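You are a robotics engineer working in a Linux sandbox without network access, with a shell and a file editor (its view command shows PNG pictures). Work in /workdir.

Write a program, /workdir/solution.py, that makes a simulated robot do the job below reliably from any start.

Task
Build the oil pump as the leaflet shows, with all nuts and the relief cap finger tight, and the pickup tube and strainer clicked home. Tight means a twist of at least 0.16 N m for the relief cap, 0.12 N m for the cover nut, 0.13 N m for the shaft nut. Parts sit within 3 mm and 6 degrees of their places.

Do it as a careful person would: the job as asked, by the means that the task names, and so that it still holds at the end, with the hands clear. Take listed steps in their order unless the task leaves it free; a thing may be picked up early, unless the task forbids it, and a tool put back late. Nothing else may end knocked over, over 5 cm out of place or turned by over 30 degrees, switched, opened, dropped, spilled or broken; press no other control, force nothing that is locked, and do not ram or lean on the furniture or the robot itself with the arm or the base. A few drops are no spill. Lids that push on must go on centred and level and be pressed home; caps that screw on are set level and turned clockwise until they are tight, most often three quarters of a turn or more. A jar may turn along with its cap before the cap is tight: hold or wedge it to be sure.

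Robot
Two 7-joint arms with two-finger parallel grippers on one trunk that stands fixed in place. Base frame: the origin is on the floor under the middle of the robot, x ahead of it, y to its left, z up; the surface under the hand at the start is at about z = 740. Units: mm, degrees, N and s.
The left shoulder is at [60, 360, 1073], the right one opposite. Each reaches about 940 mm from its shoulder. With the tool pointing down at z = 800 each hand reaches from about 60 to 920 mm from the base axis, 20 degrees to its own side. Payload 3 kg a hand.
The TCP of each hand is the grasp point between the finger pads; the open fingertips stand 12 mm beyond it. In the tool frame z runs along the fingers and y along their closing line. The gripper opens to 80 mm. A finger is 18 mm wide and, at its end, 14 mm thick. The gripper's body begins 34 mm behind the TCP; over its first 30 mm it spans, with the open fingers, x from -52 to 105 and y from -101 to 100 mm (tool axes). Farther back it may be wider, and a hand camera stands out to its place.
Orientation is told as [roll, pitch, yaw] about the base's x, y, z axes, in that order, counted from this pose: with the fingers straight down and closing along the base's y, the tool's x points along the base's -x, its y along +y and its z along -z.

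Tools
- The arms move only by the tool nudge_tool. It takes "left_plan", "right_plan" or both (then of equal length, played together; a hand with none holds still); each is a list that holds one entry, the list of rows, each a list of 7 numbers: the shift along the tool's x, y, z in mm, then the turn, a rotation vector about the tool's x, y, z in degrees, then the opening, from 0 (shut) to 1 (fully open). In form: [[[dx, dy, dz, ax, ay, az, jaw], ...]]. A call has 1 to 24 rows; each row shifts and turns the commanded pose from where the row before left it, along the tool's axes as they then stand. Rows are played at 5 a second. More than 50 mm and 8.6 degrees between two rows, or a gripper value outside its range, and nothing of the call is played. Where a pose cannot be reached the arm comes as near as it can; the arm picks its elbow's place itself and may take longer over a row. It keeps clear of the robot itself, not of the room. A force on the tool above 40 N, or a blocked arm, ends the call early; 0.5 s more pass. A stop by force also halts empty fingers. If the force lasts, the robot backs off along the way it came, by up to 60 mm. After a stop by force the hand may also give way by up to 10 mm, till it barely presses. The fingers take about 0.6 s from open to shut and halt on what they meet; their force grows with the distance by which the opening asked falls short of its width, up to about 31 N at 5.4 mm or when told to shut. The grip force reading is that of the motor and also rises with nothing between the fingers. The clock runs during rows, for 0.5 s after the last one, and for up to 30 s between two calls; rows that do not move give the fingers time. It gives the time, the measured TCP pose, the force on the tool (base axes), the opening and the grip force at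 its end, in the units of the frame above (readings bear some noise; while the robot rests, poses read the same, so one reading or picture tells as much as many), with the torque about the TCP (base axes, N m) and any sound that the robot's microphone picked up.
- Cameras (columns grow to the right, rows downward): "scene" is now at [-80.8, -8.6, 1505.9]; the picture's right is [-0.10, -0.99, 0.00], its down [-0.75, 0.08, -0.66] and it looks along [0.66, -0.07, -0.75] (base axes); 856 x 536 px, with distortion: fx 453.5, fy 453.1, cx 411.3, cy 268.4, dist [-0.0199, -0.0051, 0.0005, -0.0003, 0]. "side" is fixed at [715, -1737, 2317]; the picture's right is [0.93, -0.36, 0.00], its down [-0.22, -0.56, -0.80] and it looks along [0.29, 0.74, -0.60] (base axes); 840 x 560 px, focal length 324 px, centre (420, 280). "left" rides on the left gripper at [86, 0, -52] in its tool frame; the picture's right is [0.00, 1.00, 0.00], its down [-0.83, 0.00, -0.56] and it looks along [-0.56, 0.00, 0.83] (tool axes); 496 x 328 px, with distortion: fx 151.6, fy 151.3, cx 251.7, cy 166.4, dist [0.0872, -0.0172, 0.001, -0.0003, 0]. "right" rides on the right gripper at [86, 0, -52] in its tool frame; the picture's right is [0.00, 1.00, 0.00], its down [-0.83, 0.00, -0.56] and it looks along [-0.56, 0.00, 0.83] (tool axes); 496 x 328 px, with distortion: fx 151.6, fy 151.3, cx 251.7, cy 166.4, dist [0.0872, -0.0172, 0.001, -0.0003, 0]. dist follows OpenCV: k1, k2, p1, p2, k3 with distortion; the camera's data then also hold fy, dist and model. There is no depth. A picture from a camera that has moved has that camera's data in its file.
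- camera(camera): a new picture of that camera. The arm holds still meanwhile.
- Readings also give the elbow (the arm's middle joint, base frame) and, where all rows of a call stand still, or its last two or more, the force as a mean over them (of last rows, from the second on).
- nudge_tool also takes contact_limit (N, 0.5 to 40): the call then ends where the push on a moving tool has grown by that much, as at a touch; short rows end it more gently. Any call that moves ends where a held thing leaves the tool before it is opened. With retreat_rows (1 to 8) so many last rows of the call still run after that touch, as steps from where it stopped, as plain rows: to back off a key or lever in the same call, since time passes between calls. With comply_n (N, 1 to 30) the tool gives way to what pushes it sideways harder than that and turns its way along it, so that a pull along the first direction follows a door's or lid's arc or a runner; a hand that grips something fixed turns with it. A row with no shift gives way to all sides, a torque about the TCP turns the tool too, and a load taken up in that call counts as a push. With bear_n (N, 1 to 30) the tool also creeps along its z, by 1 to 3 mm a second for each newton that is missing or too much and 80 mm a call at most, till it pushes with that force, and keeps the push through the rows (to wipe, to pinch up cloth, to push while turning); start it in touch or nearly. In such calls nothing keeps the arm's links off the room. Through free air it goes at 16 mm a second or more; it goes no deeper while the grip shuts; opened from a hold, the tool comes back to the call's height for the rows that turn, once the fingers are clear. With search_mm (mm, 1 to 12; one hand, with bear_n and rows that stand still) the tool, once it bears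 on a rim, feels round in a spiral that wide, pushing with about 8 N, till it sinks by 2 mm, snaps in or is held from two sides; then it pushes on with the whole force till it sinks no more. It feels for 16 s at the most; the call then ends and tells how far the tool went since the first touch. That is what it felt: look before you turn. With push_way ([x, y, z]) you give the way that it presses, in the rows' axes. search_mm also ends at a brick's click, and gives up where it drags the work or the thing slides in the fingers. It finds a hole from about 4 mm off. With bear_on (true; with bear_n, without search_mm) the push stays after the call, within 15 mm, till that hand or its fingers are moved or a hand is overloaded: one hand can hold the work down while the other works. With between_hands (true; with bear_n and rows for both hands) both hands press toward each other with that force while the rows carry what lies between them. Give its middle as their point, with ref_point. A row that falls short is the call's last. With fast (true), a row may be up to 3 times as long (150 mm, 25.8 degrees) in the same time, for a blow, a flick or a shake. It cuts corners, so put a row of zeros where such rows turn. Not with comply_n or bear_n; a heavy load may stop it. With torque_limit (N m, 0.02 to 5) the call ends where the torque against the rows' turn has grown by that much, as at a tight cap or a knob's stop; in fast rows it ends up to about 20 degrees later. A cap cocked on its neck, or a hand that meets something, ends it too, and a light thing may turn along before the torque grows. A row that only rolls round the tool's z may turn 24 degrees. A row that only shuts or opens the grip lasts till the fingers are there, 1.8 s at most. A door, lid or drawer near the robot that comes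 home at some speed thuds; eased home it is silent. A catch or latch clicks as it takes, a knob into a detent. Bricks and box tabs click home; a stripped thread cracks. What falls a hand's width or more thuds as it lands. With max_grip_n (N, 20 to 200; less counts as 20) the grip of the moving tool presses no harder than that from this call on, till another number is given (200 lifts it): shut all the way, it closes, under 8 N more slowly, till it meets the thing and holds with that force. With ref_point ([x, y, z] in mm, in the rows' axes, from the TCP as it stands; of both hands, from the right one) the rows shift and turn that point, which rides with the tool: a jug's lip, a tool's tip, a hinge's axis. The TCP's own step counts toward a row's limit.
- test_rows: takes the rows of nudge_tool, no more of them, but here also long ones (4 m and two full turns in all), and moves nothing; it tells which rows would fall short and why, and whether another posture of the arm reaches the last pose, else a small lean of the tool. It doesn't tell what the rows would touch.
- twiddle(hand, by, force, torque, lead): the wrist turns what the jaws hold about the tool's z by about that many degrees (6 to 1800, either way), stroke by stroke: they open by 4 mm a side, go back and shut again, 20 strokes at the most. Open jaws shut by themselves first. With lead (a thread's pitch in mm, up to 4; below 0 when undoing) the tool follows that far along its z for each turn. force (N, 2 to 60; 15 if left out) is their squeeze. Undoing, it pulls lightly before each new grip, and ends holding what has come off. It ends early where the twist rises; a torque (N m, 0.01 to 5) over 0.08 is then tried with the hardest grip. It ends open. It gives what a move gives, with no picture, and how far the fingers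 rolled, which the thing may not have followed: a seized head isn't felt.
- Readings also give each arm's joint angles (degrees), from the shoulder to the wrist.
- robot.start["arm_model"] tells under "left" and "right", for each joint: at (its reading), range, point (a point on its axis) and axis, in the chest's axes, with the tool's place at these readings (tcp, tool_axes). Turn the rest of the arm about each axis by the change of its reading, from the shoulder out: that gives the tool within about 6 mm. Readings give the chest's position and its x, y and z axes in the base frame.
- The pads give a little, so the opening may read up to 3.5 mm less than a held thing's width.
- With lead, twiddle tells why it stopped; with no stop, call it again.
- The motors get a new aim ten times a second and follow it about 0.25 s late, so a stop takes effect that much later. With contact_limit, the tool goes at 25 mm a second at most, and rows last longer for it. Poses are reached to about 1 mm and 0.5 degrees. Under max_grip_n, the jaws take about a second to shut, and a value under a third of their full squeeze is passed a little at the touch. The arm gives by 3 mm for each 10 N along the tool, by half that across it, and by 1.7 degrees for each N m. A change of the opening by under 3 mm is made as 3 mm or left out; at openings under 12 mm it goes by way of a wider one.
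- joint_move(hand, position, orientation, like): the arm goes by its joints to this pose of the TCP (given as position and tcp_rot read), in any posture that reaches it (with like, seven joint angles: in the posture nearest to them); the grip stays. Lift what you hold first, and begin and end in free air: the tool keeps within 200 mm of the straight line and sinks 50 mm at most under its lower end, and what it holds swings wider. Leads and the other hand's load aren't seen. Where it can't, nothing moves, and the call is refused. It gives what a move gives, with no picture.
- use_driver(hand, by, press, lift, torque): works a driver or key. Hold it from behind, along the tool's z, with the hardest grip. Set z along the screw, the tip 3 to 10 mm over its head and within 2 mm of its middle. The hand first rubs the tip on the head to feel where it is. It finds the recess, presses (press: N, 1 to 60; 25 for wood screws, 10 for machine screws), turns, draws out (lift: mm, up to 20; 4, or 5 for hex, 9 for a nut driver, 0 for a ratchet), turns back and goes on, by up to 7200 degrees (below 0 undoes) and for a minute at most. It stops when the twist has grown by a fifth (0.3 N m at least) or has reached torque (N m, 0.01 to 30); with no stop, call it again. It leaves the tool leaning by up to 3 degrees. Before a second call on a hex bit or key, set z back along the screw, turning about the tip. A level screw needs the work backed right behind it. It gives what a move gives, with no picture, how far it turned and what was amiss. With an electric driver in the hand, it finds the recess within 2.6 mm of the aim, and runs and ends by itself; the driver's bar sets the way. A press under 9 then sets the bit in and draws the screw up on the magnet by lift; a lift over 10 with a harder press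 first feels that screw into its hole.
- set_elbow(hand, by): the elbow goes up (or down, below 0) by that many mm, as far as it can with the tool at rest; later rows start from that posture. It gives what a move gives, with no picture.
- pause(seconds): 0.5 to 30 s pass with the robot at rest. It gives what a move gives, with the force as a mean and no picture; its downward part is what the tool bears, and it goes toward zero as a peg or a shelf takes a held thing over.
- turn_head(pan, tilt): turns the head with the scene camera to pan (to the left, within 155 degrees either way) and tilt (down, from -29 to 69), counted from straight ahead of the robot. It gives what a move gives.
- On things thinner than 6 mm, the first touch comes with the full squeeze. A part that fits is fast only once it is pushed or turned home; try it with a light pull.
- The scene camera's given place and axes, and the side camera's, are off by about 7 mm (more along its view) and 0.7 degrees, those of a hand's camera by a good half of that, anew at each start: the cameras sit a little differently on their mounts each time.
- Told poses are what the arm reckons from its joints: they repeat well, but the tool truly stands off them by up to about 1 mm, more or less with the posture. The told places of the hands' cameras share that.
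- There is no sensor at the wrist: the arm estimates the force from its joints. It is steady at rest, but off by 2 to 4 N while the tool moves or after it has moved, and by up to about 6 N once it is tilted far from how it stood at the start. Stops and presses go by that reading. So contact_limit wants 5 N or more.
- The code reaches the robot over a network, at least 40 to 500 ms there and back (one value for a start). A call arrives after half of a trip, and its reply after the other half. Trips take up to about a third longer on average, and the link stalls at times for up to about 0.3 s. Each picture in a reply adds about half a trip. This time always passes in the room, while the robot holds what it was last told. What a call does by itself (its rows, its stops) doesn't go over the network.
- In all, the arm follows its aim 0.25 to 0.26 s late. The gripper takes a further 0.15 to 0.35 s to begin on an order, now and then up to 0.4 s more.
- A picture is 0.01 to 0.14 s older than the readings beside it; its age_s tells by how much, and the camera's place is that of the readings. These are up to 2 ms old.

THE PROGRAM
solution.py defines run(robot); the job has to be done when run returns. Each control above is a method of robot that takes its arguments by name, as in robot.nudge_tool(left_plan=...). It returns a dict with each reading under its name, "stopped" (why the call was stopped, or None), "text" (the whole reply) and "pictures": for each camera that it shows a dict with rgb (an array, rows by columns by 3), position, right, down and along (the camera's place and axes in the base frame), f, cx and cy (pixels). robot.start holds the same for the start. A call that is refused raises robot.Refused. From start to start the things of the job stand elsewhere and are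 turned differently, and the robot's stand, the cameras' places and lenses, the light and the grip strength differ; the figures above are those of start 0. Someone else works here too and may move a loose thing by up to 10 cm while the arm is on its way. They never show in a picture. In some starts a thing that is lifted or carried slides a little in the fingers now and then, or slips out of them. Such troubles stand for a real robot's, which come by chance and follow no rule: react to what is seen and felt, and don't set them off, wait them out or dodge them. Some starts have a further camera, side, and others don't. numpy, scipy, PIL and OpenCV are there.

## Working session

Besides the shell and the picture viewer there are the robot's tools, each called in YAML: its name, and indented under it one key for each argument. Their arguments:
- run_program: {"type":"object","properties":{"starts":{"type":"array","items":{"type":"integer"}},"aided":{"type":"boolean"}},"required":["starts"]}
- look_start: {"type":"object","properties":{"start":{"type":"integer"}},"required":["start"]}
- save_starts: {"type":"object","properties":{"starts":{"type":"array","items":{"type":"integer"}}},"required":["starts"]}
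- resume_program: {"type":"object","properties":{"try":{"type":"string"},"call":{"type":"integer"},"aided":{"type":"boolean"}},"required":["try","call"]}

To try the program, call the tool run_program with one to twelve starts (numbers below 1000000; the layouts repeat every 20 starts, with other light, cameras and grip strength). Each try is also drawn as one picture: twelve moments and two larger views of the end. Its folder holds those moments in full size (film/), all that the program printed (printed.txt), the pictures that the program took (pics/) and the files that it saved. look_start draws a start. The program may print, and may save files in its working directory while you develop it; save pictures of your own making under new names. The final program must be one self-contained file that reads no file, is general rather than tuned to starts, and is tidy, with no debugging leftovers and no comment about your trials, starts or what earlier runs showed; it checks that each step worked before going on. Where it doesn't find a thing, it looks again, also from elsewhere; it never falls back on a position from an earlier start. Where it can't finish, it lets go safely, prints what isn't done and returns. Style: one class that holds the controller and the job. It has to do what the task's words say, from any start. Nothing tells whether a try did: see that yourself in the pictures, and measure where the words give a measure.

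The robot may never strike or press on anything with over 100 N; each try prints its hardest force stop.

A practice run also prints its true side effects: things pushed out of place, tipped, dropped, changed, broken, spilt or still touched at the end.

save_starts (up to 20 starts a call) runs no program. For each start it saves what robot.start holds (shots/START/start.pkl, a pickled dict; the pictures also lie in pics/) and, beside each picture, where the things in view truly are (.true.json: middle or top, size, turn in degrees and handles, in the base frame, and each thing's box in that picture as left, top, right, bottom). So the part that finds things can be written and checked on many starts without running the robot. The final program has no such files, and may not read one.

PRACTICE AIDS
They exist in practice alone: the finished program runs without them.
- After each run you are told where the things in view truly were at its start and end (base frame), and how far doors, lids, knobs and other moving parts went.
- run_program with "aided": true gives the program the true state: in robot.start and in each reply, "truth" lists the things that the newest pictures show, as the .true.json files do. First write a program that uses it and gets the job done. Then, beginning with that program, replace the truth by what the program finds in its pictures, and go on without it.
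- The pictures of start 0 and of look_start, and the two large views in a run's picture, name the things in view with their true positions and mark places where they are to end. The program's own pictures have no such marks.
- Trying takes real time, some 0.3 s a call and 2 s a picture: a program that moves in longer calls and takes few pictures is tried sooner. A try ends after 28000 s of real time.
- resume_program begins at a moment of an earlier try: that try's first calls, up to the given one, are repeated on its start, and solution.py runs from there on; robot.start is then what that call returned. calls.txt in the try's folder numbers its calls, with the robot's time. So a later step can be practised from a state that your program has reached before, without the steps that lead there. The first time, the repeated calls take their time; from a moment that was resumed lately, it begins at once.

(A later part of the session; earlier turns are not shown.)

run_program:
  starts: [200,201,202,203,204,205,206,207,208,209,210,211]
  aided: true

```text
start 200: the program ran to its end; ended at 1713 s after 831 calls; force stops 0; side effects: none; picture: runs/033_start200/film.png
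truly, at the start (base frame, mm): oil pump body middle [644.0, -20.0, 772.0], turned -3.0 degrees; dowel middle [624.0, 322.0, 765.0], turned -90.0 degrees; dowel middle [624.0, 272.0, 765.0], turned -90.0 degrees; long-shaft gear middle [680.0, 83.0, 790.0], turned 29.0 degrees; short-shaft gear middle [807.0, 189.0, 773.0], turned 51.0 degrees; relief plunger middle [594.0, 75.0, 753.0], turned -53.0 degrees; relief spring middle [533.0, 302.0, 758.0], turned 26.0 degrees; pump cover middle [629.0, -357.0, 752.0], turned 2.0 degrees; flanged bush middle [534.0, 242.0, 752.0], turned -78.0 degrees; flanged bush middle [495.0, 15.0, 752.0], turned 108.0 degrees; drive gear middle [705.0, -209.0, 750.0], turned -137.0 degrees; relief cap middle [545.0, 399.0, 755.0], turned -17.0 degrees; cover nut middle [500.0, -319.0, 745.0], turned 27.0 degrees; cover nut middle [427.0, -238.0, 745.0], turned 17.0 degrees; cover nut middle [579.0, -154.0, 745.0], turned 108.0 degrees; cover nut middle [730.0, -409.0, 745.0], turned -167.0 degrees
truly, at the end (base frame, mm): oil pump body middle [643.0, -18.0, 772.0], turned -3.0 degrees; dowel middle [673.0, -29.0, 775.0], turned -81.0 degrees; dowel middle [566.0, -15.0, 775.0], turned -98.0 degrees; long-shaft gear middle [602.0, -17.0, 795.0], turned -26.0 degrees; short-shaft gear middle [638.0, -18.0, 778.0], turned 111.0 degrees; pump cover middle [620.0, -18.0, 792.0], turned -3.0 degrees; flanged bush middle [602.0, -17.0, 799.0], turned -104.0 degrees; flanged bush middle [638.0, -18.0, 799.0], turned 54.0 degrees; drive gear middle [602.0, -17.0, 822.0], turned 157.0 degrees; relief cap middle [717.0, -22.0, 796.0], turned -12.0 degrees; cover nut middle [565.0, 24.0, 796.0], turned 32.0 degrees; cover nut middle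 [679.0, 19.0, 796.0], turned -2.0 degrees; cover nut middle [561.0, -54.0, 796.0], turned 103.0 degrees; cover nut middle [675.0, -59.0, 796.0], turned -162.0 degrees; shaft nut middle [602.0, -17.0, 838.0], turned -133.0 degrees; pickup tube middle [636.0, 15.0, 832.0], turned -84.0 degrees
survey t114 n19 []
dowel: it slipped out of the fingers
  #79 recover left
  #79 search [620, 231, 906]
   found [('dowel', [620, 250, 775], 0, 0.63)]
  #96 SLID dowel tool [1.4, 0.2, 5.1] tilt 1
  #110 hover doubt dowel
  #114 hover doubt dowel
  #146 hover doubt long gear
  #150 hover doubt long gear
  #536 SLID cover nut tool [-0.0, -0.5, 3.1] tilt 1
The pump is built.
feels dowel long gear!166 cap bush nut nut nut tube strainer
end t1713 cpu103 calls831

start 201: the program ran to its end; ended at 1661 s after 735 calls; force stops 0; side effects: none; picture: runs/033_start201/film.png
truly, at the start (base frame, mm): oil pump body middle [600.0, -132.0, 772.0], turned 2.0 degrees; dowel middle [530.0, 210.0, 765.0], turned -97.0 degrees; dowel middle [524.0, 161.0, 765.0], turned -97.0 degrees; long-shaft gear middle [668.0, 272.0, 790.0], turned -14.0 degrees; short-shaft gear middle [672.0, 62.0, 759.0], turned 82.0 degrees; relief plunger middle [700.0, 145.0, 753.0], turned -111.0 degrees; relief spring middle [497.0, -11.0, 758.0], turned 120.0 degrees; pump cover middle [645.0, -407.0, 752.0], turned -175.0 degrees; flanged bush middle [426.0, 211.0, 752.0], turned 115.0 degrees; flanged bush middle [748.0, -119.0, 752.0], turned 40.0 degrees; drive gear middle [427.0, -111.0, 750.0], turned -23.0 degrees; relief cap middle [427.0, 71.0, 755.0], turned -34.0 degrees; cover nut middle [553.0, -253.0, 745.0], turned -34.0 degrees; cover nut middle [524.0, -333.0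, 745.0], turned 11.0 degrees; cover nut middle [411.0, -205.0, 745.0], turned -146.0 degrees; cover nut middle [517.0, -380.0, 745.0], turned -75.0 degrees
truly, at the end (base frame, mm): oil pump body middle [599.0, -134.0, 772.0], turned 3.0 degrees; dowel middle [522.0, -138.0, 775.0], turned -95.0 degrees; long-shaft gear middle [558.0, -136.0, 795.0], turned -70.0 degrees; short-shaft gear middle [594.0, -135.0, 778.0], turned 165.0 degrees; pump cover middle [576.0, -136.0, 792.0], turned 3.0 degrees; flanged bush middle [558.0, -136.0, 799.0], turned 104.0 degrees; flanged bush middle [594.0, -135.0, 799.0], turned 33.0 degrees; drive gear middle [558.0, -136.0, 822.0], turned -74.0 degrees; relief cap middle [673.0, -131.0, 796.0], turned -27.0 degrees; cover nut middle [635.0, -171.0, 796.0], turned 33.0 degrees; cover nut middle [517.0, -99.0, 796.0], turned 34.0 degrees; cover nut middle [631.0, -94.0, 796.0], turned 179.0 degrees; cover nut middle [521.0, -177.0, 796.0], turned -74.0 degrees; shaft nut middle [558.0, -136.0, 837.0], turned -176.0 degrees; pickup tube middle [589.0, -102.0, 832.0], turned -108.0 degrees; strainer middle [589.0, -102.0, 870.0], turned 9.0 degrees
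survey t132 n19 [('short gear', 113, 0.51)]
  #114 set down short gear 90 
  #129 set down short gear 0.0 
  #185 SLID plunger tool [-0.4, 0.1, -0.0] tilt 3
  #732 proud strainer 1.3
The pump is built.
feels gear spring
end t1661 cpu145 calls735

start 202: the program ran to its end; ended at 444 s after 256 calls; force stops 2, the hardest at 40 N; side effects: none; picture: runs/033_start202/film.png
truly, at the start (base frame, mm): oil pump body middle [578.0, -57.0, 772.0], turned -92.0 degrees; dowel middle [480.0, 239.0, 765.0], turned -83.0 degrees; dowel middle [486.0, 189.0, 765.0], turned -83.0 degrees; long-shaft gear middle [370.0, 129.0, 790.0], turned 1.0 degrees; short-shaft gear middle [397.0, 205.0, 773.0], turned -147.0 degrees; relief plunger middle [341.0, 304.0, 753.0], turned 160.0 degrees; relief spring middle [310.0, 157.0, 758.0], turned -25.0 degrees; pump cover middle [594.0, -380.0, 752.0], turned 36.0 degrees; flanged bush middle [700.0, 288.0, 752.0], turned 92.0 degrees; flanged bush middle [636.0, 160.0, 752.0], turned -61.0 degrees; drive gear middle [503.0, -591.0, 750.0], turned 141.0 degrees; relief cap middle [289.0, 265.0, 755.0], turned 61.0 degrees; cover nut middle [433.0, -44.0, 745.0], turned 18.0 degrees; cover nut middle [340.0, -390.0, 745.0], turned -176.0 degrees; cover nut middle [316.0, -293.0, 745.0], turned 31.0 degrees; cover nut middle [285.0, -528.0, 745.0], turned -94.0 degrees
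truly, at the end (base frame, mm): oil pump body middle [574.0, -52.0, 772.0], turned -87.0 degrees; dowel middle [483.0, 257.0, 759.0], turned 163.0 degrees; dowel middle [570.0, 25.0, 775.0], turned -61.0 degrees; long-shaft gear middle [370.0, 129.0, 790.0], turned 1.0 degrees; short-shaft gear middle [397.0, 205.0, 773.0], turned -147.0 degrees; relief plunger middle [341.0, 304.0, 753.0], turned 160.0 degrees; relief spring middle [310.0, 157.0, 758.0], turned -25.0 degrees; pump cover middle [594.0, -380.0, 752.0], turned 36.0 degrees; flanged bush middle [700.0, 288.0, 752.0], turned 92.0 degrees; flanged bush middle [636.0, 160.0, 752.0], turned -61.0 degrees; drive gear middle [503.0, -591.0, 750.0], turned 141.0 degrees; relief cap middle [289.0, 265.0, 755.0], turned 61.0 degrees; cover nut middle [433.0, -44.0, 745.0], turned 18.0 degrees; cover nut middle [340.0, -390.0, 745.0], turned -176.0 degrees; cover nut middle [316.0, -293.0, 745.0], turned 31.0 degrees; cover nut middle [285.0, -528.0, 745.0], turned -94.0 degrees
survey t134 n19 []
dowel: it slipped out of the fingers
  #102 recover left
  #102 search [483, 232, 905]
   found [('dowel', [524, 58, 775], 0, 0.54)]
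  #118 hover doubt dowel
  #122 hover doubt dowel
dowel: it slipped out of the fingers
  #125 recover right
  #126 search [541, 19, 838]
   found [('dowel', [477, 253, 765], 0, 0.71)]
dowel: there is no way to take it
  #137 recover left
  #138 search [485, 257, 749]
   found [('dowel', [572, 66, 775], 0, 0.58)]
dowel: it is no longer where it was seen
  #150 recover right
  #151 search [572, 66, 775]
   found [('dowel', [481, 259, 765], 0, 0.77)]
dowel: there is no way to take it
  #164 recover left
  #165 search [484, 256, 749]
   found [('dowel', [520, 62, 775], 0, 0.58)]
  #178 hover doubt dowel
  #182 hover doubt dowel
dowel: the right arm did not arrive: stopped in row 3 (right hand): the force on the tool passed its limit at 40 N (the readings are from after the stop); the commanded pose is now the measured one
  #185 recover right
dowel: it slipped out of the fingers
  #186 recover right
  #187 search [535, 20, 835]
   found [('dowel', [477, 253, 765], 0, 0.74)]
dowel: there is no way to take it
  #201 recover left
  #202 search [485, 257, 749]
   found [('dowel', [582, 63, 775], 0, 0.58)]
  #214 hover doubt dowel
  #218 hover doubt dowel
dowel: it slipped out of the fingers
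  #221 recover left
  #222 search [638, 40, 858]
   found [('dowel', [483, 265, 749], 90, 0.77)]
dowel: there is no way to take it
  #230 recover left
  #230 search [483, 265, 749]
   found [('dowel', [517, 59, 765], 0, 0.55)]
dowel: it is no longer where it was seen
  #242 recover right
  #243 search [517, 59, 765]
   found [('dowel', [489, 263, 749], 90, 0.82)]
dowel: there is no way to take it
  #255 recover left
Not fitted: dowel, short gear, long gear, plunger, spring, relief cap, cover, bush, bush, cover nut, cover nut, cover nut, cover nut, drive gear, shaft nut, tube, strainer
feels 
end t444 cpu89 calls256

start 203: the program ran to its end; ended at 1465 s after 707 calls; force stops 0; side effects: none; picture: runs/033_start203/film.png
truly, at the start (base frame, mm): oil pump body middle [565.0, -64.0, 772.0], turned -179.0 degrees; dowel middle [649.0, 303.0, 765.0], turned -87.0 degrees; dowel middle [652.0, 253.0, 765.0], turned -87.0 degrees; long-shaft gear middle [583.0, 68.0, 790.0], turned 115.0 degrees; short-shaft gear middle [493.0, 122.0, 773.0], turned -108.0 degrees; relief plunger middle [572.0, 135.0, 753.0], turned 139.0 degrees; relief spring middle [679.0, 30.0, 758.0], turned 111.0 degrees; pump cover middle [760.0, -169.0, 752.0], turned 99.0 degrees; flanged bush middle [526.0, 332.0, 752.0], turned -51.0 degrees; flanged bush middle [551.0, 398.0, 752.0], turned 34.0 degrees; drive gear middle [605.0, -192.0, 750.0], turned 54.0 degrees; relief cap middle [728.0, -13.0, 755.0], turned 107.0 degrees; cover nut middle [559.0, -315.0, 745.0], turned -145.0 degrees; cover nut middle [774.0, -291.0, 745.0], turned 150.0 degrees; cover nut middle [499.0, -276.0, 745.0], turned 41.0 degrees; cover nut middle [674.0, -281.0, 745.0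], turned 138.0 degrees
truly, at the end (base frame, mm): oil pump body middle [564.0, -64.0, 772.0], turned -179.0 degrees; dowel middle [533.0, -56.0, 775.0], turned -93.0 degrees; long-shaft gear middle [605.0, -64.0, 795.0], turned 41.0 degrees; pump cover middle [587.0, -64.0, 792.0], turned -179.0 degrees; flanged bush middle [569.0, -64.0, 799.0], turned -66.0 degrees; drive gear middle [605.0, -64.0, 822.0], turned 37.0 degrees; relief cap middle [490.0, -66.0, 796.0], turned -18.0 degrees; cover nut middle [645.0, -102.0, 796.0], turned -138.0 degrees; cover nut middle [530.0, -26.0, 796.0], turned 161.0 degrees; cover nut middle [643.0, -24.0, 796.0], turned 52.0 degrees; cover nut middle [531.0, -104.0, 796.0], turned 126.0 degrees; shaft nut middle [605.0, -64.0, 837.0], turned 9.0 degrees; pickup tube middle [572.0, -97.0, 832.0], turned -105.0 degrees; strainer middle [572.0, -97.0, 870.0], turned -17.0 degrees; turbine shaft middle [510.0, -850.0, 836.0], turned -90.0 degrees; shaft stand middle [510.0, -850.0, 750.0], turned -90.0 degrees
survey t120 n19 []
  #153 SLID plunger tool [0.2, -1.5, -0.0] tilt 3
  #235 hover doubt bush
bush: it is no longer where it was seen
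  #237 recover left
  #238 search [526, 333, 752]
   found [('bush', [514, 406, 752], 0, 0.87)]
The pump is built.
feels cap nut strainer
end t1465 cpu139 calls707

start 204: the program ran to its end; ended at 1591 s after 765 calls; force stops 0; side effects: none; picture: runs/033_start204/film.png
truly, at the start (base frame, mm): oil pump body middle [627.0, -121.0, 772.0], turned 69.0 degrees; dowel middle [638.0, 255.0, 765.0], turned -90.0 degrees; dowel middle [638.0, 205.0, 765.0], turned -90.0 degrees; long-shaft gear middle [517.0, 61.0, 790.0], turned 3.0 degrees; short-shaft gear middle [461.0, 152.0, 773.0], turned -4.0 degrees; relief plunger middle [443.0, 76.0, 753.0], turned 82.0 degrees; relief spring middle [786.0, 238.0, 758.0], turned 156.0 degrees; pump cover middle [755.0, -377.0, 752.0], turned -9.0 degrees; flanged bush middle [532.0, 128.0, 752.0], turned -130.0 degrees; flanged bush middle [756.0, -2.0, 752.0], turned 84.0 degrees; drive gear middle [501.0, -293.0, 750.0], turned -61.0 degrees; relief cap middle [570.0, 297.0, 755.0], turned 103.0 degrees; cover nut middle [743.0, -237.0, 745.0], turned -83.0 degrees; cover nut middle [560.0, -441.0, 745.0], turned -131.0 degrees; cover nut middle [485.0, -66.0, 745.0], turned -54.0 degrees; cover nut middle [439.0, -79.0, 745.0], turned 38.0 degrees
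truly, at the end (base frame, mm): oil pump body middle [627.0, -121.0, 772.0], turned 69.0 degrees; dowel middle [646.0, -95.0, 775.0], turned -89.0 degrees; long-shaft gear middle [613.0, -159.0, 795.0], turned -42.0 degrees; short-shaft gear middle [625.0, -126.0, 778.0], turned 20.0 degrees; pump cover middle [619.0, -142.0, 792.0], turned 69.0 degrees; flanged bush middle [626.0, -126.0, 799.0], turned 124.0 degrees; drive gear middle [613.0, -159.0, 822.0], turned -46.0 degrees; relief cap middle [653.0, -52.0, 796.0], turned 109.0 degrees; cover nut middle [675.0, -103.0, 796.0], turned -12.0 degrees; cover nut middle [562.0, -182.0, 796.0], turned -131.0 degrees; cover nut middle [602.0, -76.0, 796.0], turned -107.0 degrees; cover nut middle [635.0, -210.0, 796.0], turned 59.0 degrees; shaft nut middle [613.0, -159.0, 837.0], turned -19.0 degrees; pickup tube middle [594.0, -117.0, 832.0], turned 99.0 degrees; strainer middle [594.0, -117.0, 870.0], turned 87.0 degrees; turbine shaft middle [510.0, -900.0, 836.0], turned -90.0 degrees
survey t116 n19 []
cover nut: it slipped out of the fingers
  #502 recover right
  #503 search [741, -236, 857]
   found [('cover nut', [746, -259, 746], 0, 0.77)]
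  #517 set down cover nut 108 
  #521 search [510, -20, 750]
   found [('cover nut', [512, -21, 751], 110, 0.61)]
  #539 set down cover nut 110 
  #554 set down cover nut 32 
  #558 search [510, -20, 750]
   found [('cover nut', [510, -18, 746], 0, 0.88)]
The pump is built.
feels plunger bush nut
end t1591 cpu118 calls765

start 205: the program ran to its end; ended at 1734 s after 808 calls; force stops 2, the hardest at 40 N; side effects: none; picture: runs/033_start205/film.png
truly, at the start (base frame, mm): oil pump body middle [545.0, 28.0, 772.0], turned -170.0 degrees; dowel middle [631.0, 338.0, 765.0], turned -91.0 degrees; dowel middle [630.0, 288.0, 765.0], turned -91.0 degrees; long-shaft gear middle [494.0, 308.0, 790.0], turned 22.0 degrees; short-shaft gear middle [450.0, 189.0, 773.0], turned 57.0 degrees; relief plunger middle [697.0, 46.0, 753.0], turned 96.0 degrees; relief spring middle [412.0, -13.0, 758.0], turned -26.0 degrees; pump cover middle [737.0, -255.0, 752.0], turned -114.0 degrees; flanged bush middle [556.0, 145.0, 752.0], turned 86.0 degrees; flanged bush middle [536.0, 404.0, 752.0], turned 100.0 degrees; drive gear middle [728.0, -93.0, 750.0], turned 169.0 degrees; relief cap middle [513.0, -172.0, 755.0], turned -85.0 degrees; cover nut middle [589.0, -106.0, 745.0], turned 38.0 degrees; cover nut middle [541.0, -404.0, 745.0], turned -151.0 degrees; cover nut middle [612.0, -351.0, 745.0], turned 67.0 degrees; cover nut middle [470.0, -76.0, 745.0], turned -34.0 degrees
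truly, at the end (base frame, mm): oil pump body middle [542.0, 28.0, 772.0], turned -169.0 degrees; dowel middle [617.0, 43.0, 775.0], turned -99.0 degrees; pump cover middle [564.0, 32.0, 792.0], turned -169.0 degrees; flanged bush middle [547.0, 29.0, 799.0], turned -95.0 degrees; drive gear middle [582.0, 36.0, 822.0], turned 169.0 degrees; relief cap middle [469.0, 13.0, 796.0], turned -68.0 degrees; cover nut middle [612.0, 82.0, 796.0], turned -5.0 degrees; cover nut middle [628.0, 5.0, 796.0], turned -136.0 degrees; cover nut middle [516.0, -17.0, 796.0], turned 54.0 degrees; cover nut middle [501.0, 59.0, 796.0], turned 45.0 degrees; shaft nut middle [582.0, 36.0, 837.0], turned -37.0 degrees; pickup tube middle [556.0, -3.0, 832.0], turned 16.0 degrees; strainer middle [556.0, -3.0, 870.0], turned 9.0 degrees; turbine shaft middle [510.0, -850.0, 836.0], turned -90.0 degrees; shaft stand middle [510.0, -850.0, 750.0], turned -90.0 degrees
survey t114 n19 []
  #148 SLID plunger tool [-0.2, 0.0, 0.1] tilt 3
relief cap: it slipped out of the fingers
  #176 recover right
  #177 search [524, -150, 801]
   found [('relief cap', [511, -172, 756], 0, 0.73)]
bush: it slipped out of the fingers
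  #262 recover left
  #263 search [556, 144, 820]
   found [('bush', [565, 139, 752], 80, 0.84)]
  #277 set down bush 80 ROUGH
  #288 set down bush 19 
  #292 search [510, 190, 755]
   found [('bush', [515, 190, 752], 0, 0.86)]
  #332 SLID cover nut tool [1.3, 1.4, 2.1] tilt 1
tube: it slipped out of the fingers
  #725 recover left
  #725 search [660, 75, 952]
   found [('tube', [720, 238, 795], 180, 0.67)]
  #739 set down tube 108 
  #743 search [510, 220, 778]
   found [('tube', [528, 221, 759], 77.1, 0.78)]
  #806 proud strainer 1.4
The pump is built.
feels dowel bush nut nut nut tube strainer
end t1734 cpu117 calls808

start 206: the program ran to its end; ended at 1681 s after 765 calls; force stops 0; side effects: none; picture: runs/033_start206/film.png
truly, at the start (base frame, mm): oil pump body middle [614.0, -53.0, 772.0], turned -89.0 degrees; dowel middle [630.0, 322.0, 765.0], turned -96.0 degrees; dowel middle [624.0, 272.0, 765.0], turned -96.0 degrees; long-shaft gear middle [518.0, 166.0, 790.0], turned 126.0 degrees; short-shaft gear middle [738.0, -55.0, 773.0], turned -16.0 degrees; relief plunger middle [758.0, 133.0, 753.0], turned -24.0 degrees; relief spring middle [507.0, -126.0, 758.0], turned -81.0 degrees; pump cover middle [673.0, -297.0, 752.0], turned -178.0 degrees; flanged bush middle [467.0, 244.0, 752.0], turned 125.0 degrees; flanged bush middle [549.0, 78.0, 752.0], turned -138.0 degrees; drive gear middle [758.0, -163.0, 750.0], turned -63.0 degrees; relief cap middle [857.0, 294.0, 755.0], turned 128.0 degrees; cover nut middle [469.0, 28.0, 745.0], turned -40.0 degrees; cover nut middle [443.0, -22.0, 745.0], turned -133.0 degrees; cover nut middle [645.0, -469.0, 745.0], turned -164.0 degrees; cover nut middle [465.0, -182.0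, 745.0], turned 132.0 degrees
truly, at the end (base frame, mm): oil pump body middle [612.0, -54.0, 772.0], turned -88.0 degrees; dowel middle [605.0, -85.0, 775.0], turned -89.0 degrees; dowel middle [610.0, 23.0, 775.0], turned -64.0 degrees; pump cover middle [612.0, -31.0, 792.0], turned -88.0 degrees; flanged bush middle [612.0, -49.0, 799.0], turned 172.0 degrees; drive gear middle [611.0, -13.0, 822.0], turned -102.0 degrees; relief cap middle [615.0, -128.0, 796.0], turned -149.0 degrees; cover nut middle [574.0, -89.0, 796.0], turned 6.0 degrees; cover nut middle [649.0, 28.0, 796.0], turned -175.0 degrees; cover nut middle [571.0, 25.0, 796.0], turned -105.0 degrees; cover nut middle [652.0, -86.0, 796.0], turned 149.0 degrees; shaft nut middle [611.0, -13.0, 837.0], turned -85.0 degrees; pickup tube middle [646.0, -45.0, 832.0], turned 171.0 degrees; strainer middle [646.0, -45.0, 870.0], turned 33.0 degrees; turbine shaft middle [510.0, -850.0, 836.0], turned -90.0 degrees; shaft stand middle [510.0, -850.0, 750.0], turned -90.0 degrees
survey t117 n19 []
relief cap: it is no longer where it was seen
  #184 recover left
  #185 search [856, 295, 756]
   found [('relief cap', [791, 301, 756], 0, 0.74)]
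  #635 set down shaft nut 0.0 
  #763 proud strainer 1.2
The pump is built.
feels dowel gear cap bush nut shaft nut!653 shaft nut!655 shaft nut!657 tube strainer
end t1681 cpu118 calls765

start 207: the program ran to its end; ended at 1444 s after 663 calls; force stops 0; side effects: none; picture: runs/033_start207/film.png
truly, at the start (base frame, mm): oil pump body middle [492.0, -110.0, 772.0], turned -90.0 degrees; dowel middle [589.0, 225.0, 765.0], turned -82.0 degrees; dowel middle [596.0, 176.0, 765.0], turned -82.0 degrees; long-shaft gear middle [439.0, 102.0, 790.0], turned -157.0 degrees; short-shaft gear middle [336.0, -38.0, 773.0], turned -5.0 degrees; relief plunger middle [598.0, -224.0, 753.0], turned 159.0 degrees; relief spring middle [600.0, -296.0, 758.0], turned -106.0 degrees; pump cover middle [417.0, -332.0, 752.0], turned -78.0 degrees; flanged bush middle [365.0, 19.0, 752.0], turned 108.0 degrees; flanged bush middle [483.0, 24.0, 752.0], turned 149.0 degrees; drive gear middle [634.0, -114.0, 750.0], turned 161.0 degrees; relief cap middle [377.0, -126.0, 755.0], turned -142.0 degrees; cover nut middle [542.0, -306.0, 745.0], turned -144.0 degrees; cover nut middle [384.0, -190.0, 745.0], turned 83.0 degrees; cover nut middle [530.0, -601.0, 745.0], turned -110.0 degrees; cover nut middle [533.0, -438.0, 745.0], turned 103.0 degrees
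truly, at the end (base frame, mm): oil pump body middle [491.0, -110.0, 772.0], turned -90.0 degrees; dowel middle [491.0, -33.0, 775.0], turned -64.0 degrees; dowel middle [482.0, -141.0, 775.0], turned -25.0 degrees; long-shaft gear middle [491.0, -69.0, 795.0], turned 151.0 degrees; short-shaft gear middle [491.0, -105.0, 778.0], turned 12.0 degrees; pump cover middle [491.0, -87.0, 792.0], turned -90.0 degrees; flanged bush middle [491.0, -69.0, 799.0], turned 101.0 degrees; flanged bush middle [491.0, -105.0, 799.0], turned 99.0 degrees; drive gear middle [491.0, -69.0, 822.0], turned 148.0 degrees; relief cap middle [491.0, -184.0, 796.0], turned -111.0 degrees; cover nut middle [530.0, -144.0, 796.0], turned -148.0 degrees; cover nut middle [453.0, -29.0, 796.0], turned 77.0 degrees; cover nut middle [452.0, -143.0, 796.0], turned -112.0 degrees; cover nut middle [531.0, -30.0, 796.0], turned 68.0 degrees; shaft nut middle [491.0, -69.0, 837.0], turned -145.0 degrees; pickup tube middle [540.0, 140.0, 767.0], turned 173.0 degrees
survey t127 n19 []
  #268 SLID cover nut tool [0.2, 0.6, 2.2] tilt 1
tube: the left arm did not arrive: out of reach
  #639 recover left
tube: the left arm did not arrive: out of reach
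  #641 recover left
tube: the left arm did not arrive: out of reach
  #642 recover left
tube: the left arm did not arrive: out of reach
  #643 recover left
tube: the left arm did not arrive: out of reach
  #644 recover left
tube: the left arm did not arrive: out of reach
  #645 recover left
tube: the left arm did not arrive: out of reach
  #646 recover left
tube: the left arm did not arrive: out of reach
  #647 recover left
tube: the left arm did not arrive: out of reach
  #648 recover left
tube: the left arm did not arrive: out of reach
  #649 recover left
tube: the left arm did not arrive: out of reach
  #650 recover left
tube: the left arm did not arrive: out of reach
  #651 recover left
left arm: the left arm did not arrive: out of reach
  #652 recover left
left arm: the left arm did not arrive: out of reach
  #653 recover left
left arm: the left arm did not arrive: out of reach
  #654 recover left
left arm: the left arm did not arrive: out of reach
  #655 recover left
left arm: the left arm did not arrive: out of reach
  #656 recover left
left arm: the left arm did not arrive: out of reach
  #657 recover left
left arm: the left arm did not arrive: out of reach
  #658 recover left
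left arm: the left arm did not arrive: out of reach
  #659 recover left
left arm: the left arm did not arrive: out of reach
  #660 recover left
left arm: the left arm did not arrive: out of reach
  #661 recover left
left arm: the left arm did not arrive: out of reach
  #662 recover left
left arm: the left arm did not arrive: out of reach
  #663 recover left
Not fitted: tube, strainer
feels nut
end t1444 cpu109 calls663

start 208: the program ran to its end; ended at 1580 s after 745 calls; force stops 0; side effects: none; picture: runs/033_start208/film.png
truly, at the start (base frame, mm): oil pump body middle [449.0, -90.0, 772.0], turned -3.0 degrees; dowel middle [488.0, 305.0, 765.0], turned -90.0 degrees; dowel middle [488.0, 255.0, 765.0], turned -90.0 degrees; long-shaft gear middle [516.0, 77.0, 790.0], turned -174.0 degrees; short-shaft gear middle [560.0, 392.0, 773.0], turned 156.0 degrees; relief plunger middle [649.0, 307.0, 753.0], turned 86.0 degrees; relief spring middle [365.0, 165.0, 758.0], turned -133.0 degrees; pump cover middle [553.0, -285.0, 752.0], turned -92.0 degrees; flanged bush middle [425.0, 374.0, 752.0], turned -175.0 degrees; flanged bush middle [365.0, 220.0, 752.0], turned 178.0 degrees; drive gear middle [367.0, -207.0, 750.0], turned -108.0 degrees; relief cap middle [352.0, 39.0, 755.0], turned -111.0 degrees; cover nut middle [447.0, 74.0, 745.0], turned 124.0 degrees; cover nut middle [305.0, -105.0, 745.0], turned 94.0 degrees; cover nut middle [653.0, -303.0, 745.0], turned 82.0 degrees; cover nut middle [446.0, -315.0, 745.0], turned 57.0 degrees
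truly, at the end (base frame, mm): oil pump body middle [448.0, -90.0, 772.0], turned -2.0 degrees; dowel middle [478.0, -100.0, 775.0], turned -92.0 degrees; dowel middle [371.0, -87.0, 775.0], turned -92.0 degrees; long-shaft gear middle [406.0, -88.0, 795.0], turned 128.0 degrees; short-shaft gear middle [442.0, -90.0, 778.0], turned -148.0 degrees; pump cover middle [424.0, -89.0, 792.0], turned -2.0 degrees; flanged bush middle [442.0, -90.0, 799.0], turned -171.0 degrees; flanged bush middle [407.0, -88.0, 799.0], turned 168.0 degrees; drive gear middle [407.0, -89.0, 822.0], turned -52.0 degrees; relief cap middle [522.0, -93.0, 796.0], turned -141.0 degrees; cover nut middle [483.0, -52.0, 796.0], turned 115.0 degrees; cover nut middle [480.0, -130.0, 796.0], turned 32.0 degrees; cover nut middle [369.0, -48.0, 796.0], turned 135.0 degrees; cover nut middle [366.0, -126.0, 796.0], turned 40.0 degrees; shaft nut middle [406.0, -88.0, 837.0], turned -122.0 degrees; pickup tube middle [441.0, -56.0, 832.0], turned -93.0 degrees
survey t129 n19 []
  #99 hover doubt dowel
  #103 hover doubt dowel
  #137 hover doubt long gear
  #141 hover doubt long gear
  #271 SLID bush tool [0.3, -0.8, 0.1] tilt 3
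  #283 hover doubt cover nut
  #288 hover doubt cover nut
  #694 set down tube 77.1 
  #742 proud strainer 1.3
The pump is built.
feels dowel cap bush nut
end t1580 cpu115 calls745

start 209: the program ran to its end; ended at 1496 s after 706 calls; force stops 0; side effects: none; picture: runs/033_start209/film.png
truly, at the start (base frame, mm): oil pump body middle [487.0, -118.0, 772.0], turned -154.0 degrees; dowel middle [523.0, 366.0, 765.0], turned -88.0 degrees; dowel middle [524.0, 316.0, 765.0], turned -88.0 degrees; long-shaft gear middle [727.0, 264.0, 790.0], turned -87.0 degrees; short-shaft gear middle [677.0, 3.0, 773.0], turned 57.0 degrees; relief plunger middle [853.0, 304.0, 753.0], turned 55.0 degrees; relief spring middle [507.0, 102.0, 758.0], turned -82.0 degrees; pump cover middle [674.0, -305.0, 752.0], turned 87.0 degrees; flanged bush middle [419.0, 246.0, 752.0], turned -46.0 degrees; flanged bush middle [557.0, 15.0, 752.0], turned 169.0 degrees; drive gear middle [436.0, 63.0, 750.0], turned -118.0 degrees; relief cap middle [742.0, 129.0, 755.0], turned 132.0 degrees; cover nut middle [748.0, -111.0, 745.0], turned 59.0 degrees; cover nut middle [410.0, -358.0, 745.0], turned 60.0 degrees; cover nut middle [510.0, -279.0, 745.0], turned -145.0 degrees; cover nut middle [643.0, -149.0, 745.0], turned -180.0 degrees
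truly, at the end (base frame, mm): oil pump body middle [485.0, -118.0, 772.0], turned -156.0 degrees; dowel middle [453.0, -123.0, 775.0], turned -93.0 degrees; long-shaft gear middle [522.0, -102.0, 795.0], turned -161.0 degrees; short-shaft gear middle [489.0, -116.0, 778.0], turned 118.0 degrees; pump cover middle [506.0, -109.0, 792.0], turned -156.0 degrees; flanged bush middle [490.0, -116.0, 799.0], turned -137.0 degrees; drive gear middle [522.0, -102.0, 822.0], turned -167.0 degrees; relief cap middle [418.0, -149.0, 796.0], turned 165.0 degrees; cover nut middle [438.0, -97.0, 796.0], turned 0.0 degrees; cover nut middle [574.0, -121.0, 796.0], turned 61.0 degrees; cover nut middle [470.0, -168.0, 796.0], turned -153.0 degrees; cover nut middle [542.0, -50.0, 796.0], turned 132.0 degrees; shaft nut middle [522.0, -102.0, 837.0], turned 54.0 degrees; pickup tube middle [506.0, -145.0, 832.0], turned 94.0 degrees; strainer middle [506.0, -145.0, 870.0], turned -69.0 degrees; turbine shaft middle [460.0, -800.0, 836.0], turned -90.0 degrees
survey t112 n19 []
  #154 SLID plunger tool [1.2, 1.1, -0.4] tilt 17
drive gear: it is no longer where it was seen
  #570 recover left
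  #571 search [437, 63, 750]
   found [('drive gear', [405, -32, 750], 0, 0.71)]
The pump is built.
feels cap tube
end t1496 cpu98 calls706

start 210: the program ran to its end; ended at 1570 s after 779 calls; force stops 0; side effects: none; picture: runs/033_start210/film.png
truly, at the start (base frame, mm): oil pump body middle [707.0, -81.0, 772.0], turned -128.0 degrees; dowel middle [609.0, 240.0, 765.0], turned -98.0 degrees; dowel middle [603.0, 190.0, 765.0], turned -98.0 degrees; long-shaft gear middle [468.0, 266.0, 790.0], turned -98.0 degrees; short-shaft gear middle [551.0, -53.0, 773.0], turned -85.0 degrees; relief plunger middle [777.0, 224.0, 753.0], turned -3.0 degrees; relief spring middle [461.0, -1.0, 758.0], turned 0.0 degrees; pump cover middle [634.0, -494.0, 752.0], turned 5.0 degrees; flanged bush middle [496.0, -46.0, 752.0], turned -82.0 degrees; flanged bush middle [455.0, 209.0, 752.0], turned -53.0 degrees; drive gear middle [649.0, -361.0, 750.0], turned 160.0 degrees; relief cap middle [477.0, -116.0, 755.0], turned 52.0 degrees; cover nut middle [562.0, -401.0, 745.0], turned 179.0 degrees; cover nut middle [451.0, -256.0, 745.0], turned 99.0 degrees; cover nut middle [520.0, -176.0, 745.0], turned -141.0 degrees; cover nut middle [683.0, -257.0, 745.0], turned 26.0 degrees
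truly, at the end (base frame, mm): oil pump body middle [706.0, -82.0, 772.0], turned -127.0 degrees; pump cover middle [720.0, -64.0, 792.0], turned -127.0 degrees; flanged bush middle [709.0, -78.0, 799.0], turned -42.0 degrees; drive gear middle [730.0, -50.0, 822.0], turned 31.0 degrees; relief cap middle [661.0, -141.0, 796.0], turned 79.0 degrees; cover nut middle [786.0, -42.0, 796.0], turned 147.0 degrees; cover nut middle [724.0, 5.0, 796.0], turned 98.0 degrees; cover nut middle [716.0, -133.0, 796.0], turned 173.0 degrees; cover nut middle [654.0, -85.0, 796.0], turned -32.0 degrees; shaft nut middle [731.0, -50.0, 837.0], turned -135.0 degrees; pickup tube middle [737.0, -96.0, 832.0], turned -72.0 degrees; strainer middle [737.0, -96.0, 870.0], turned 88.0 degrees; turbine shaft middle [510.0, -900.0, 836.0], turned -90.0 degrees
survey t110 n19 []
long gear: it slipped out of the fingers
  #129 recover right
  #130 search [502, 218, 890]
   found [('long gear', [468, 267, 790], 0, 0.66)]
  #245 proud cover 1.5
  #256 SLID bush tool [0.3, 0.5, -0.4] tilt 3
  #276 SLID bush tool [-0.2, 0.2, -0.4] tilt 3
  #290 hover doubt cover nut
cover nut: it is no longer where it was seen
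  #292 recover right
  #293 search [522, -175, 746]
   found [('cover nut', [449, -106, 746], 0, 0.76)]
  #720 set down tube 77.1 
The pump is built.
feels gear cover bush nut strainer
end t1570 cpu142 calls779

start 211: the program ran to its end; ended at 5829 s after 1135 calls; force stops 2, the hardest at 40 N; side effects: none; picture: runs/033_start211/film.png
truly, at the start (base frame, mm): oil pump body middle [685.0, -114.0, 772.0], turned -78.0 degrees; dowel middle [581.0, 221.0, 765.0], turned -95.0 degrees; dowel middle [576.0, 171.0, 765.0], turned -95.0 degrees; long-shaft gear middle [437.0, 215.0, 790.0], turned -99.0 degrees; short-shaft gear middle [567.0, -114.0, 773.0], turned 112.0 degrees; relief plunger middle [505.0, 227.0, 753.0], turned 97.0 degrees; relief spring middle [768.0, 150.0, 758.0], turned 97.0 degrees; pump cover middle [704.0, -494.0, 752.0], turned 42.0 degrees; flanged bush middle [459.0, -41.0, 752.0], turned 21.0 degrees; flanged bush middle [409.0, -89.0, 752.0], turned 7.0 degrees; drive gear middle [567.0, -309.0, 750.0], turned -160.0 degrees; relief cap middle [438.0, 95.0, 755.0], turned 0.0 degrees; cover nut middle [478.0, -128.0, 745.0], turned 153.0 degrees; cover nut middle [742.0, -286.0, 745.0], turned -120.0 degrees; cover nut middle [687.0, -258.0, 745.0], turned -88.0 degrees; cover nut middle [642.0, -245.0, 745.0], turned -84.0 degrees
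truly, at the end (base frame, mm): oil pump body middle [685.0, -114.0, 772.0], turned -78.0 degrees; dowel middle [683.0, -147.0, 775.0], turned -102.0 degrees; dowel middle [669.0, -39.0, 775.0], turned -53.0 degrees; long-shaft gear middle [677.0, -74.0, 795.0], turned -95.0 degrees; short-shaft gear middle [684.0, -109.0, 778.0], turned 104.0 degrees; pump cover middle [681.0, -92.0, 792.0], turned -78.0 degrees; flanged bush middle [677.0, -74.0, 799.0], turned 33.0 degrees; flanged bush middle [685.0, -110.0, 799.0], turned 9.0 degrees; drive gear middle [567.0, -309.0, 750.0], turned -160.0 degrees; relief cap middle [701.0, -187.0, 796.0], turned 22.0 degrees; cover nut middle [450.0, -110.0, 745.0], turned 142.0 degrees; cover nut middle [742.0, -286.0, 745.0], turned -120.0 degrees; cover nut middle [687.0, -258.0, 745.0], turned -88.0 degrees; cover nut middle [642.0, -245.0, 745.0], turned -84.0 degrees; shaft nut middle [509.0, -207.0, 745.0], turned -33.0 degrees; pickup tube middle [693.0, 64.0, 765.0], turned -96.0 degrees

  #611 set down cover nut 0.0 ROUGH
  #621 set down cover nut 0.0 ROUGH
  #631 set down cover nut 0.0 ROUGH
cover nut: there is no way to take it
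  #635 recover right
  #642 set down cover nut 0.0 ROUGH
  #652 set down cover nut 0.0 ROUGH
  #662 set down cover nut 0.0 ROUGH
  #672 set down cover nut 0.0 ROUGH
  #682 set down cover nut 0.0 ROUGH
  #692 set down cover nut 0.0 ROUGH
  #702 set down cover nut 0.0 ROUGH
cover nut: there is no way to take it
  #706 recover right
  #713 set down cover nut 0.0 ROUGH
  #723 set down cover nut 0.0 ROUGH
  #733 set down cover nut 0.0 ROUGH
  #743 set down cover nut 0.0 ROUGH
  #753 set down cover nut 0.0 ROUGH
  #763 set down cover nut 0.0 ROUGH
  #773 set down cover nut 0.0 ROUGH
cover nut: there is no way to take it
  #777 recover right
  #784 set down cover nut 0.0 ROUGH
  #794 set down cover nut 0.0 ROUGH
  #804 set down cover nut 0.0 ROUGH
  #814 set down cover nut 0.0 ROUGH
  #824 set down cover nut 0.0 ROUGH
  #834 set down cover nut 0.0 ROUGH
  #844 set down cover nut 0.0 ROUGH
cover nut: there is no way to take it
  #848 recover right
  #855 set down cover nut 0.0 ROUGH
  #865 set down cover nut 0.0 ROUGH
  #875 set down cover nut 0.0 ROUGH
  #885 set down cover nut 0.0 ROUGH
  #895 set down cover nut 0.0 ROUGH
  #905 set down cover nut 0.0 ROUGH
  #915 set down cover nut 0.0 ROUGH
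cover nut: there is no way to take it
  #919 recover right
  #926 set down cover nut 0.0 ROUGH
  #936 set down cover nut 0.0 ROUGH
  #946 set down cover nut 0.0 ROUGH
  #956 set down cover nut 0.0 ROUGH
  #966 set down cover nut 0.0 ROUGH
  #976 set down cover nut 0.0 ROUGH
  #986 set down cover nut 0.0 ROUGH
cover nut: there is no way to take it
  #990 recover right
  #997 set down cover nut 0.0 ROUGH
  #1007 set down cover nut 0.0 ROUGH
  #1017 set down cover nut 0.0 ROUGH
  #1027 set down cover nut 0.0 ROUGH
  #1037 set down cover nut 0.0 ROUGH
  #1047 set down cover nut 0.0 ROUGH
  #1057 set down cover nut 0.0 ROUGH
cover nut: there is no way to take it
  #1061 recover right
  #1068 set down cover nut 0.0 ROUGH
  #1078 set down cover nut 0.0 ROUGH
  #1088 set down cover nut 0.0 ROUGH
  #1098 set down cover nut 0.0 ROUGH
  #1108 set down cover nut 0.0 ROUGH
  #1118 set down cover nut 0.0 ROUGH
  #1128 set down cover nut 0.0 ROUGH
cover nut: there is no way to take it
  #1132 recover right
Not fitted: cover nut, cover nut, cover nut, cover nut, drive gear, shaft nut, tube, strainer
feels spring bush
end t5829 cpu7347 calls1135
```

```bash
cd /workdir; cat /tmp/z30.txt /tmp/z31.txt | cut -c1-200; head -30 runs/033_start211/printed.txt; cat dev/lg.sh; dev/lg.sh 033_start207 625 642 330
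```

```text
028_start101 24 19 72 low [('short gear', 113, 0.51)] rack [0.71]  
028_start103 24 19 431 low [('long gear', 0, 0.49), ('tube', 77.1, 0.48)] rack [0.57]  
028_start106 24 19 33 low [] rack [0.72]  
028_start112 24 19 48 low [] rack [0.64]  
028_start115 24 19 62 low [] rack [0.85]  
028_start117 24 19 51 low [] rack [0.79]  
028_start119 24 19 82 low [('short gear', 0, 0.46)] rack [0.73]  
030_start119 24 19 75 low [('short gear', 0, 0.46)] rack [0.74]  
030_start122 24 19 36 low [('long gear', 0, 0.53)] rack [0.76]  
030_start126 24 19 47 low [] rack [0.65]  
030_start128 24 19 43 low [] rack [0.76]  
030_start130 24 19 39 low [('short gear', 0, 0.54)] rack [0.68]  
030_start138 24 19 92 low [('long gear', 0, 0.38)] rack [0.68]  
survey t133 n19 []
  #163 set down spring 0.0 
  #287 set down cover nut 0.0 ROUGH
  #297 set down cover nut 0.0 ROUGH
  #307 set down cover nut 0.0 ROUGH
  #317 set down cover nut 0.0 ROUGH
  #327 set down cover nut 0.0 ROUGH
  #337 set down cover nut 0.0 ROUGH
  #347 set down cover nut 0.0 ROUGH
cover nut: there is no way to take it
  #351 recover right
  #358 set down cover nut 0.0 ROUGH
  #368 set down cover nut 0.0 ROUGH
  #378 set down cover nut 0.0 ROUGH
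  #388 set down cover nut 0.0 ROUGH
  #398 set down cover nut 0.0 ROUGH
  #408 set down cover nut 0.0 ROUGH
  #418 set down cover nut 0.0 ROUGH
cover nut: there is no way to take it
  #422 recover right
  #429 set down cover nut 0.0 ROUGH
  #439 set down cover nut 0.0 ROUGH
  #449 set down cover nut 0.0 ROUGH
  #459 set down cover nut 0.0 ROUGH
  #469 set down cover nut 0.0 ROUGH
  #479 set down cover nut 0.0 ROUGH
  #489 set down cover nut 0.0 ROUGH
cover nut: there is no way to take it
  #493 recover right
  #500 set down cover nut 0.0 ROUGH
#!/bin/bash
# lg.sh run from to [width]
awk -v a=$2 -v b=$3 '/^#/{n=substr($1,2)+0} n>=a&&n<=b' /workdir/runs/$1/log.txt | sed -E "s/ j\[[^]]*\]//; s/nudge/n/; s/contact_limit/cl/; s/, /,/g; s/stopped in row ([0-9]+) \((left|right) hand\)/row\1/" | cut -c1-${4:-170}
#625 t1383.8 n3 r [491.2,-70.5,850.3] [-0.3,-20.2,82.1] F[1.2,0.8,0.2] M0.08 w18.3 g33   ['left_still pressing with: 20']
#626 t1385.0 pause0 l [482.9,-28.4,829.9] [0.5,-58.3,-80.4] F[-3.8,13.4,16.3] M-0.08 w0.0 g26 {'seconds': 0.5}  ['left_still pressing with: 20']
#626 t1385.0 pause0 r [491.2,-70.5,850.3] [-0.3,-20.2,82.0] F[0.9,0.3,0.3] M-0.06 w18.3 g33 {'seconds': 0.5}  ['left_still pressing with: 20']
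#627 t1386.2 n1 r [491.0,-70.2,850.5] [-0.3,-20.2,82.0] F[-0.4,1.3,-0.3] M-0.12 w31.4 g0   ['left_still pressing with: 20']
#628 t1388.0 n3 r [491.0,-70.2,850.8] [-0.3,-20.2,70.7] F[-0.4,-0.1,0.6] M0.44 w18.3 g33   ['left_still pressing with: 20']
#629 t1389.1 pause0 l [485.0,-28.0,829.8] [0.8,-58.3,-80.4] F[-1.0,12.6,15.4] M0.1 w0.0 g26 {'seconds': 0.5}  ['left_still pressing with: 20']
#629 t1389.1 pause0 r [490.9,-70.2,850.8] [-0.3,-20.2,70.4] F[-0.9,-1.0,0.5] M0.31 w18.3 g33 {'seconds': 0.5}  ['left_still pressing with: 20']
#630 t1390.4 n1 r [490.7,-69.9,850.9] [-0.3,-20.1,69.9] F[-1.1,0.3,0.0] M0.11 w31.4 g0   ['left_still pressing with: 20']
#631 t1392.6 n8 r [491.1,-70.2,850.1] [-0.1,-19.8,130.1] F[-2.2,0.8,0.0] M-0.08 w31.4 g0   ['left_still pressing with: 20']
#632 t1394.2 n3 r [490.9,-70.3,850.1] [-0.2,-19.8,118.7] F[-2.2,-1.2,-0.4] M0.34 w18.8 g33   ['left_still pressing with: 20']
#633 t1395.3 pause0 l [487.0,-27.4,830.0] [1.1,-58.3,-80.5] F[3.3,13.7,14.8] M0.16 w0.0 g26 {'seconds': 0.5}  ['left_still pressing with: 20']
#633 t1395.3 pause0 r [490.8,-70.2,850.1] [-0.2,-19.8,118.6] F[-3.2,-1.8,-0.5] M0.27 w18.8 g33 {'seconds': 0.5}  ['left_still pressing with: 20']
#634 t1396.4 n1 r [491.6,-70.2,850.2] [-0.2,-19.8,118.1] F[-1.1,-1.1,-1.0] M-0.07 w30.7 g0   ['left_still pressing with: 20']
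> tight
#635 t1397.7 n1 r [491.4,-69.9,850.3] [-0.2,-19.7,118.1] F[-1.0,-1.0,-1.0] M-0.06 w33.7 g0   ['left_still pressing with: 20']
#636 t1401.7 n16 r [339.5,-560.6,998.8] [0.1,-0.3,0.1] F[1.0,1.8,0.8] M-0.09 w33.7 g0   ['left_still pressing with: 20']
#637 t1402.5 n1 l [476.7,-0.8,845.3] [0.1,-58.2,-79.9] F[0.2,-0.3,1.1] M-0.2 w0.0 g26   
#638 t1403.3 n1 l [476.6,5.5,850.3] [0.1,-58.2,-80.1] F[-0.8,-0.2,1.1] M-0.07 w0.0 g26   
> DONE shaft nut
> FIT tube 16
#639 t1407.2 n16 l [547.7,80.7,889.1] [-0.6,-26.3,-37.0] F[-1.0,0.8,1.8] M-0.2 w76.2 g0   ['left hand out of reach,approached as far as the arm can: row 9 (row 9: joint 1,6 at its end (1 is at the shoulder); short by 11.0 mm and 6.0 degrees)']
#640 t1409.0 n6 l [546.6,81.2,933.5] [-0.6,-26.3,-37.0] F[-1.6,0.0,0.1] M-0.13 w76.2 g0   
> FIT tube 16
#641 t1411.0 n6 l [546.7,82.0,933.0] [-0.6,-26.3,-37.0] F[-2.4,-0.2,0.6] M-0.18 w76.2 g0   ['left hand out of reach,approached as far as the arm can: row 1 (row 1: joint 1,6 at its end (1 is at the shoulder); short by 20.0 mm and 7.0 degrees)']
> FIT tube 16
#642 t1413.1 n6 l [547.2,84.4,930.6] [-0.6,-26.3,-36.0] F[-1.4,0.8,1.1] M-0.11 w76.2 g0   ['left hand out of reach,approached as far as the arm can: row 1 (row 1: joint 1,6 at its end (1 is at the shoulder); short by 19.0 mm and 7.0 degrees)']
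> FIT tube 16
```

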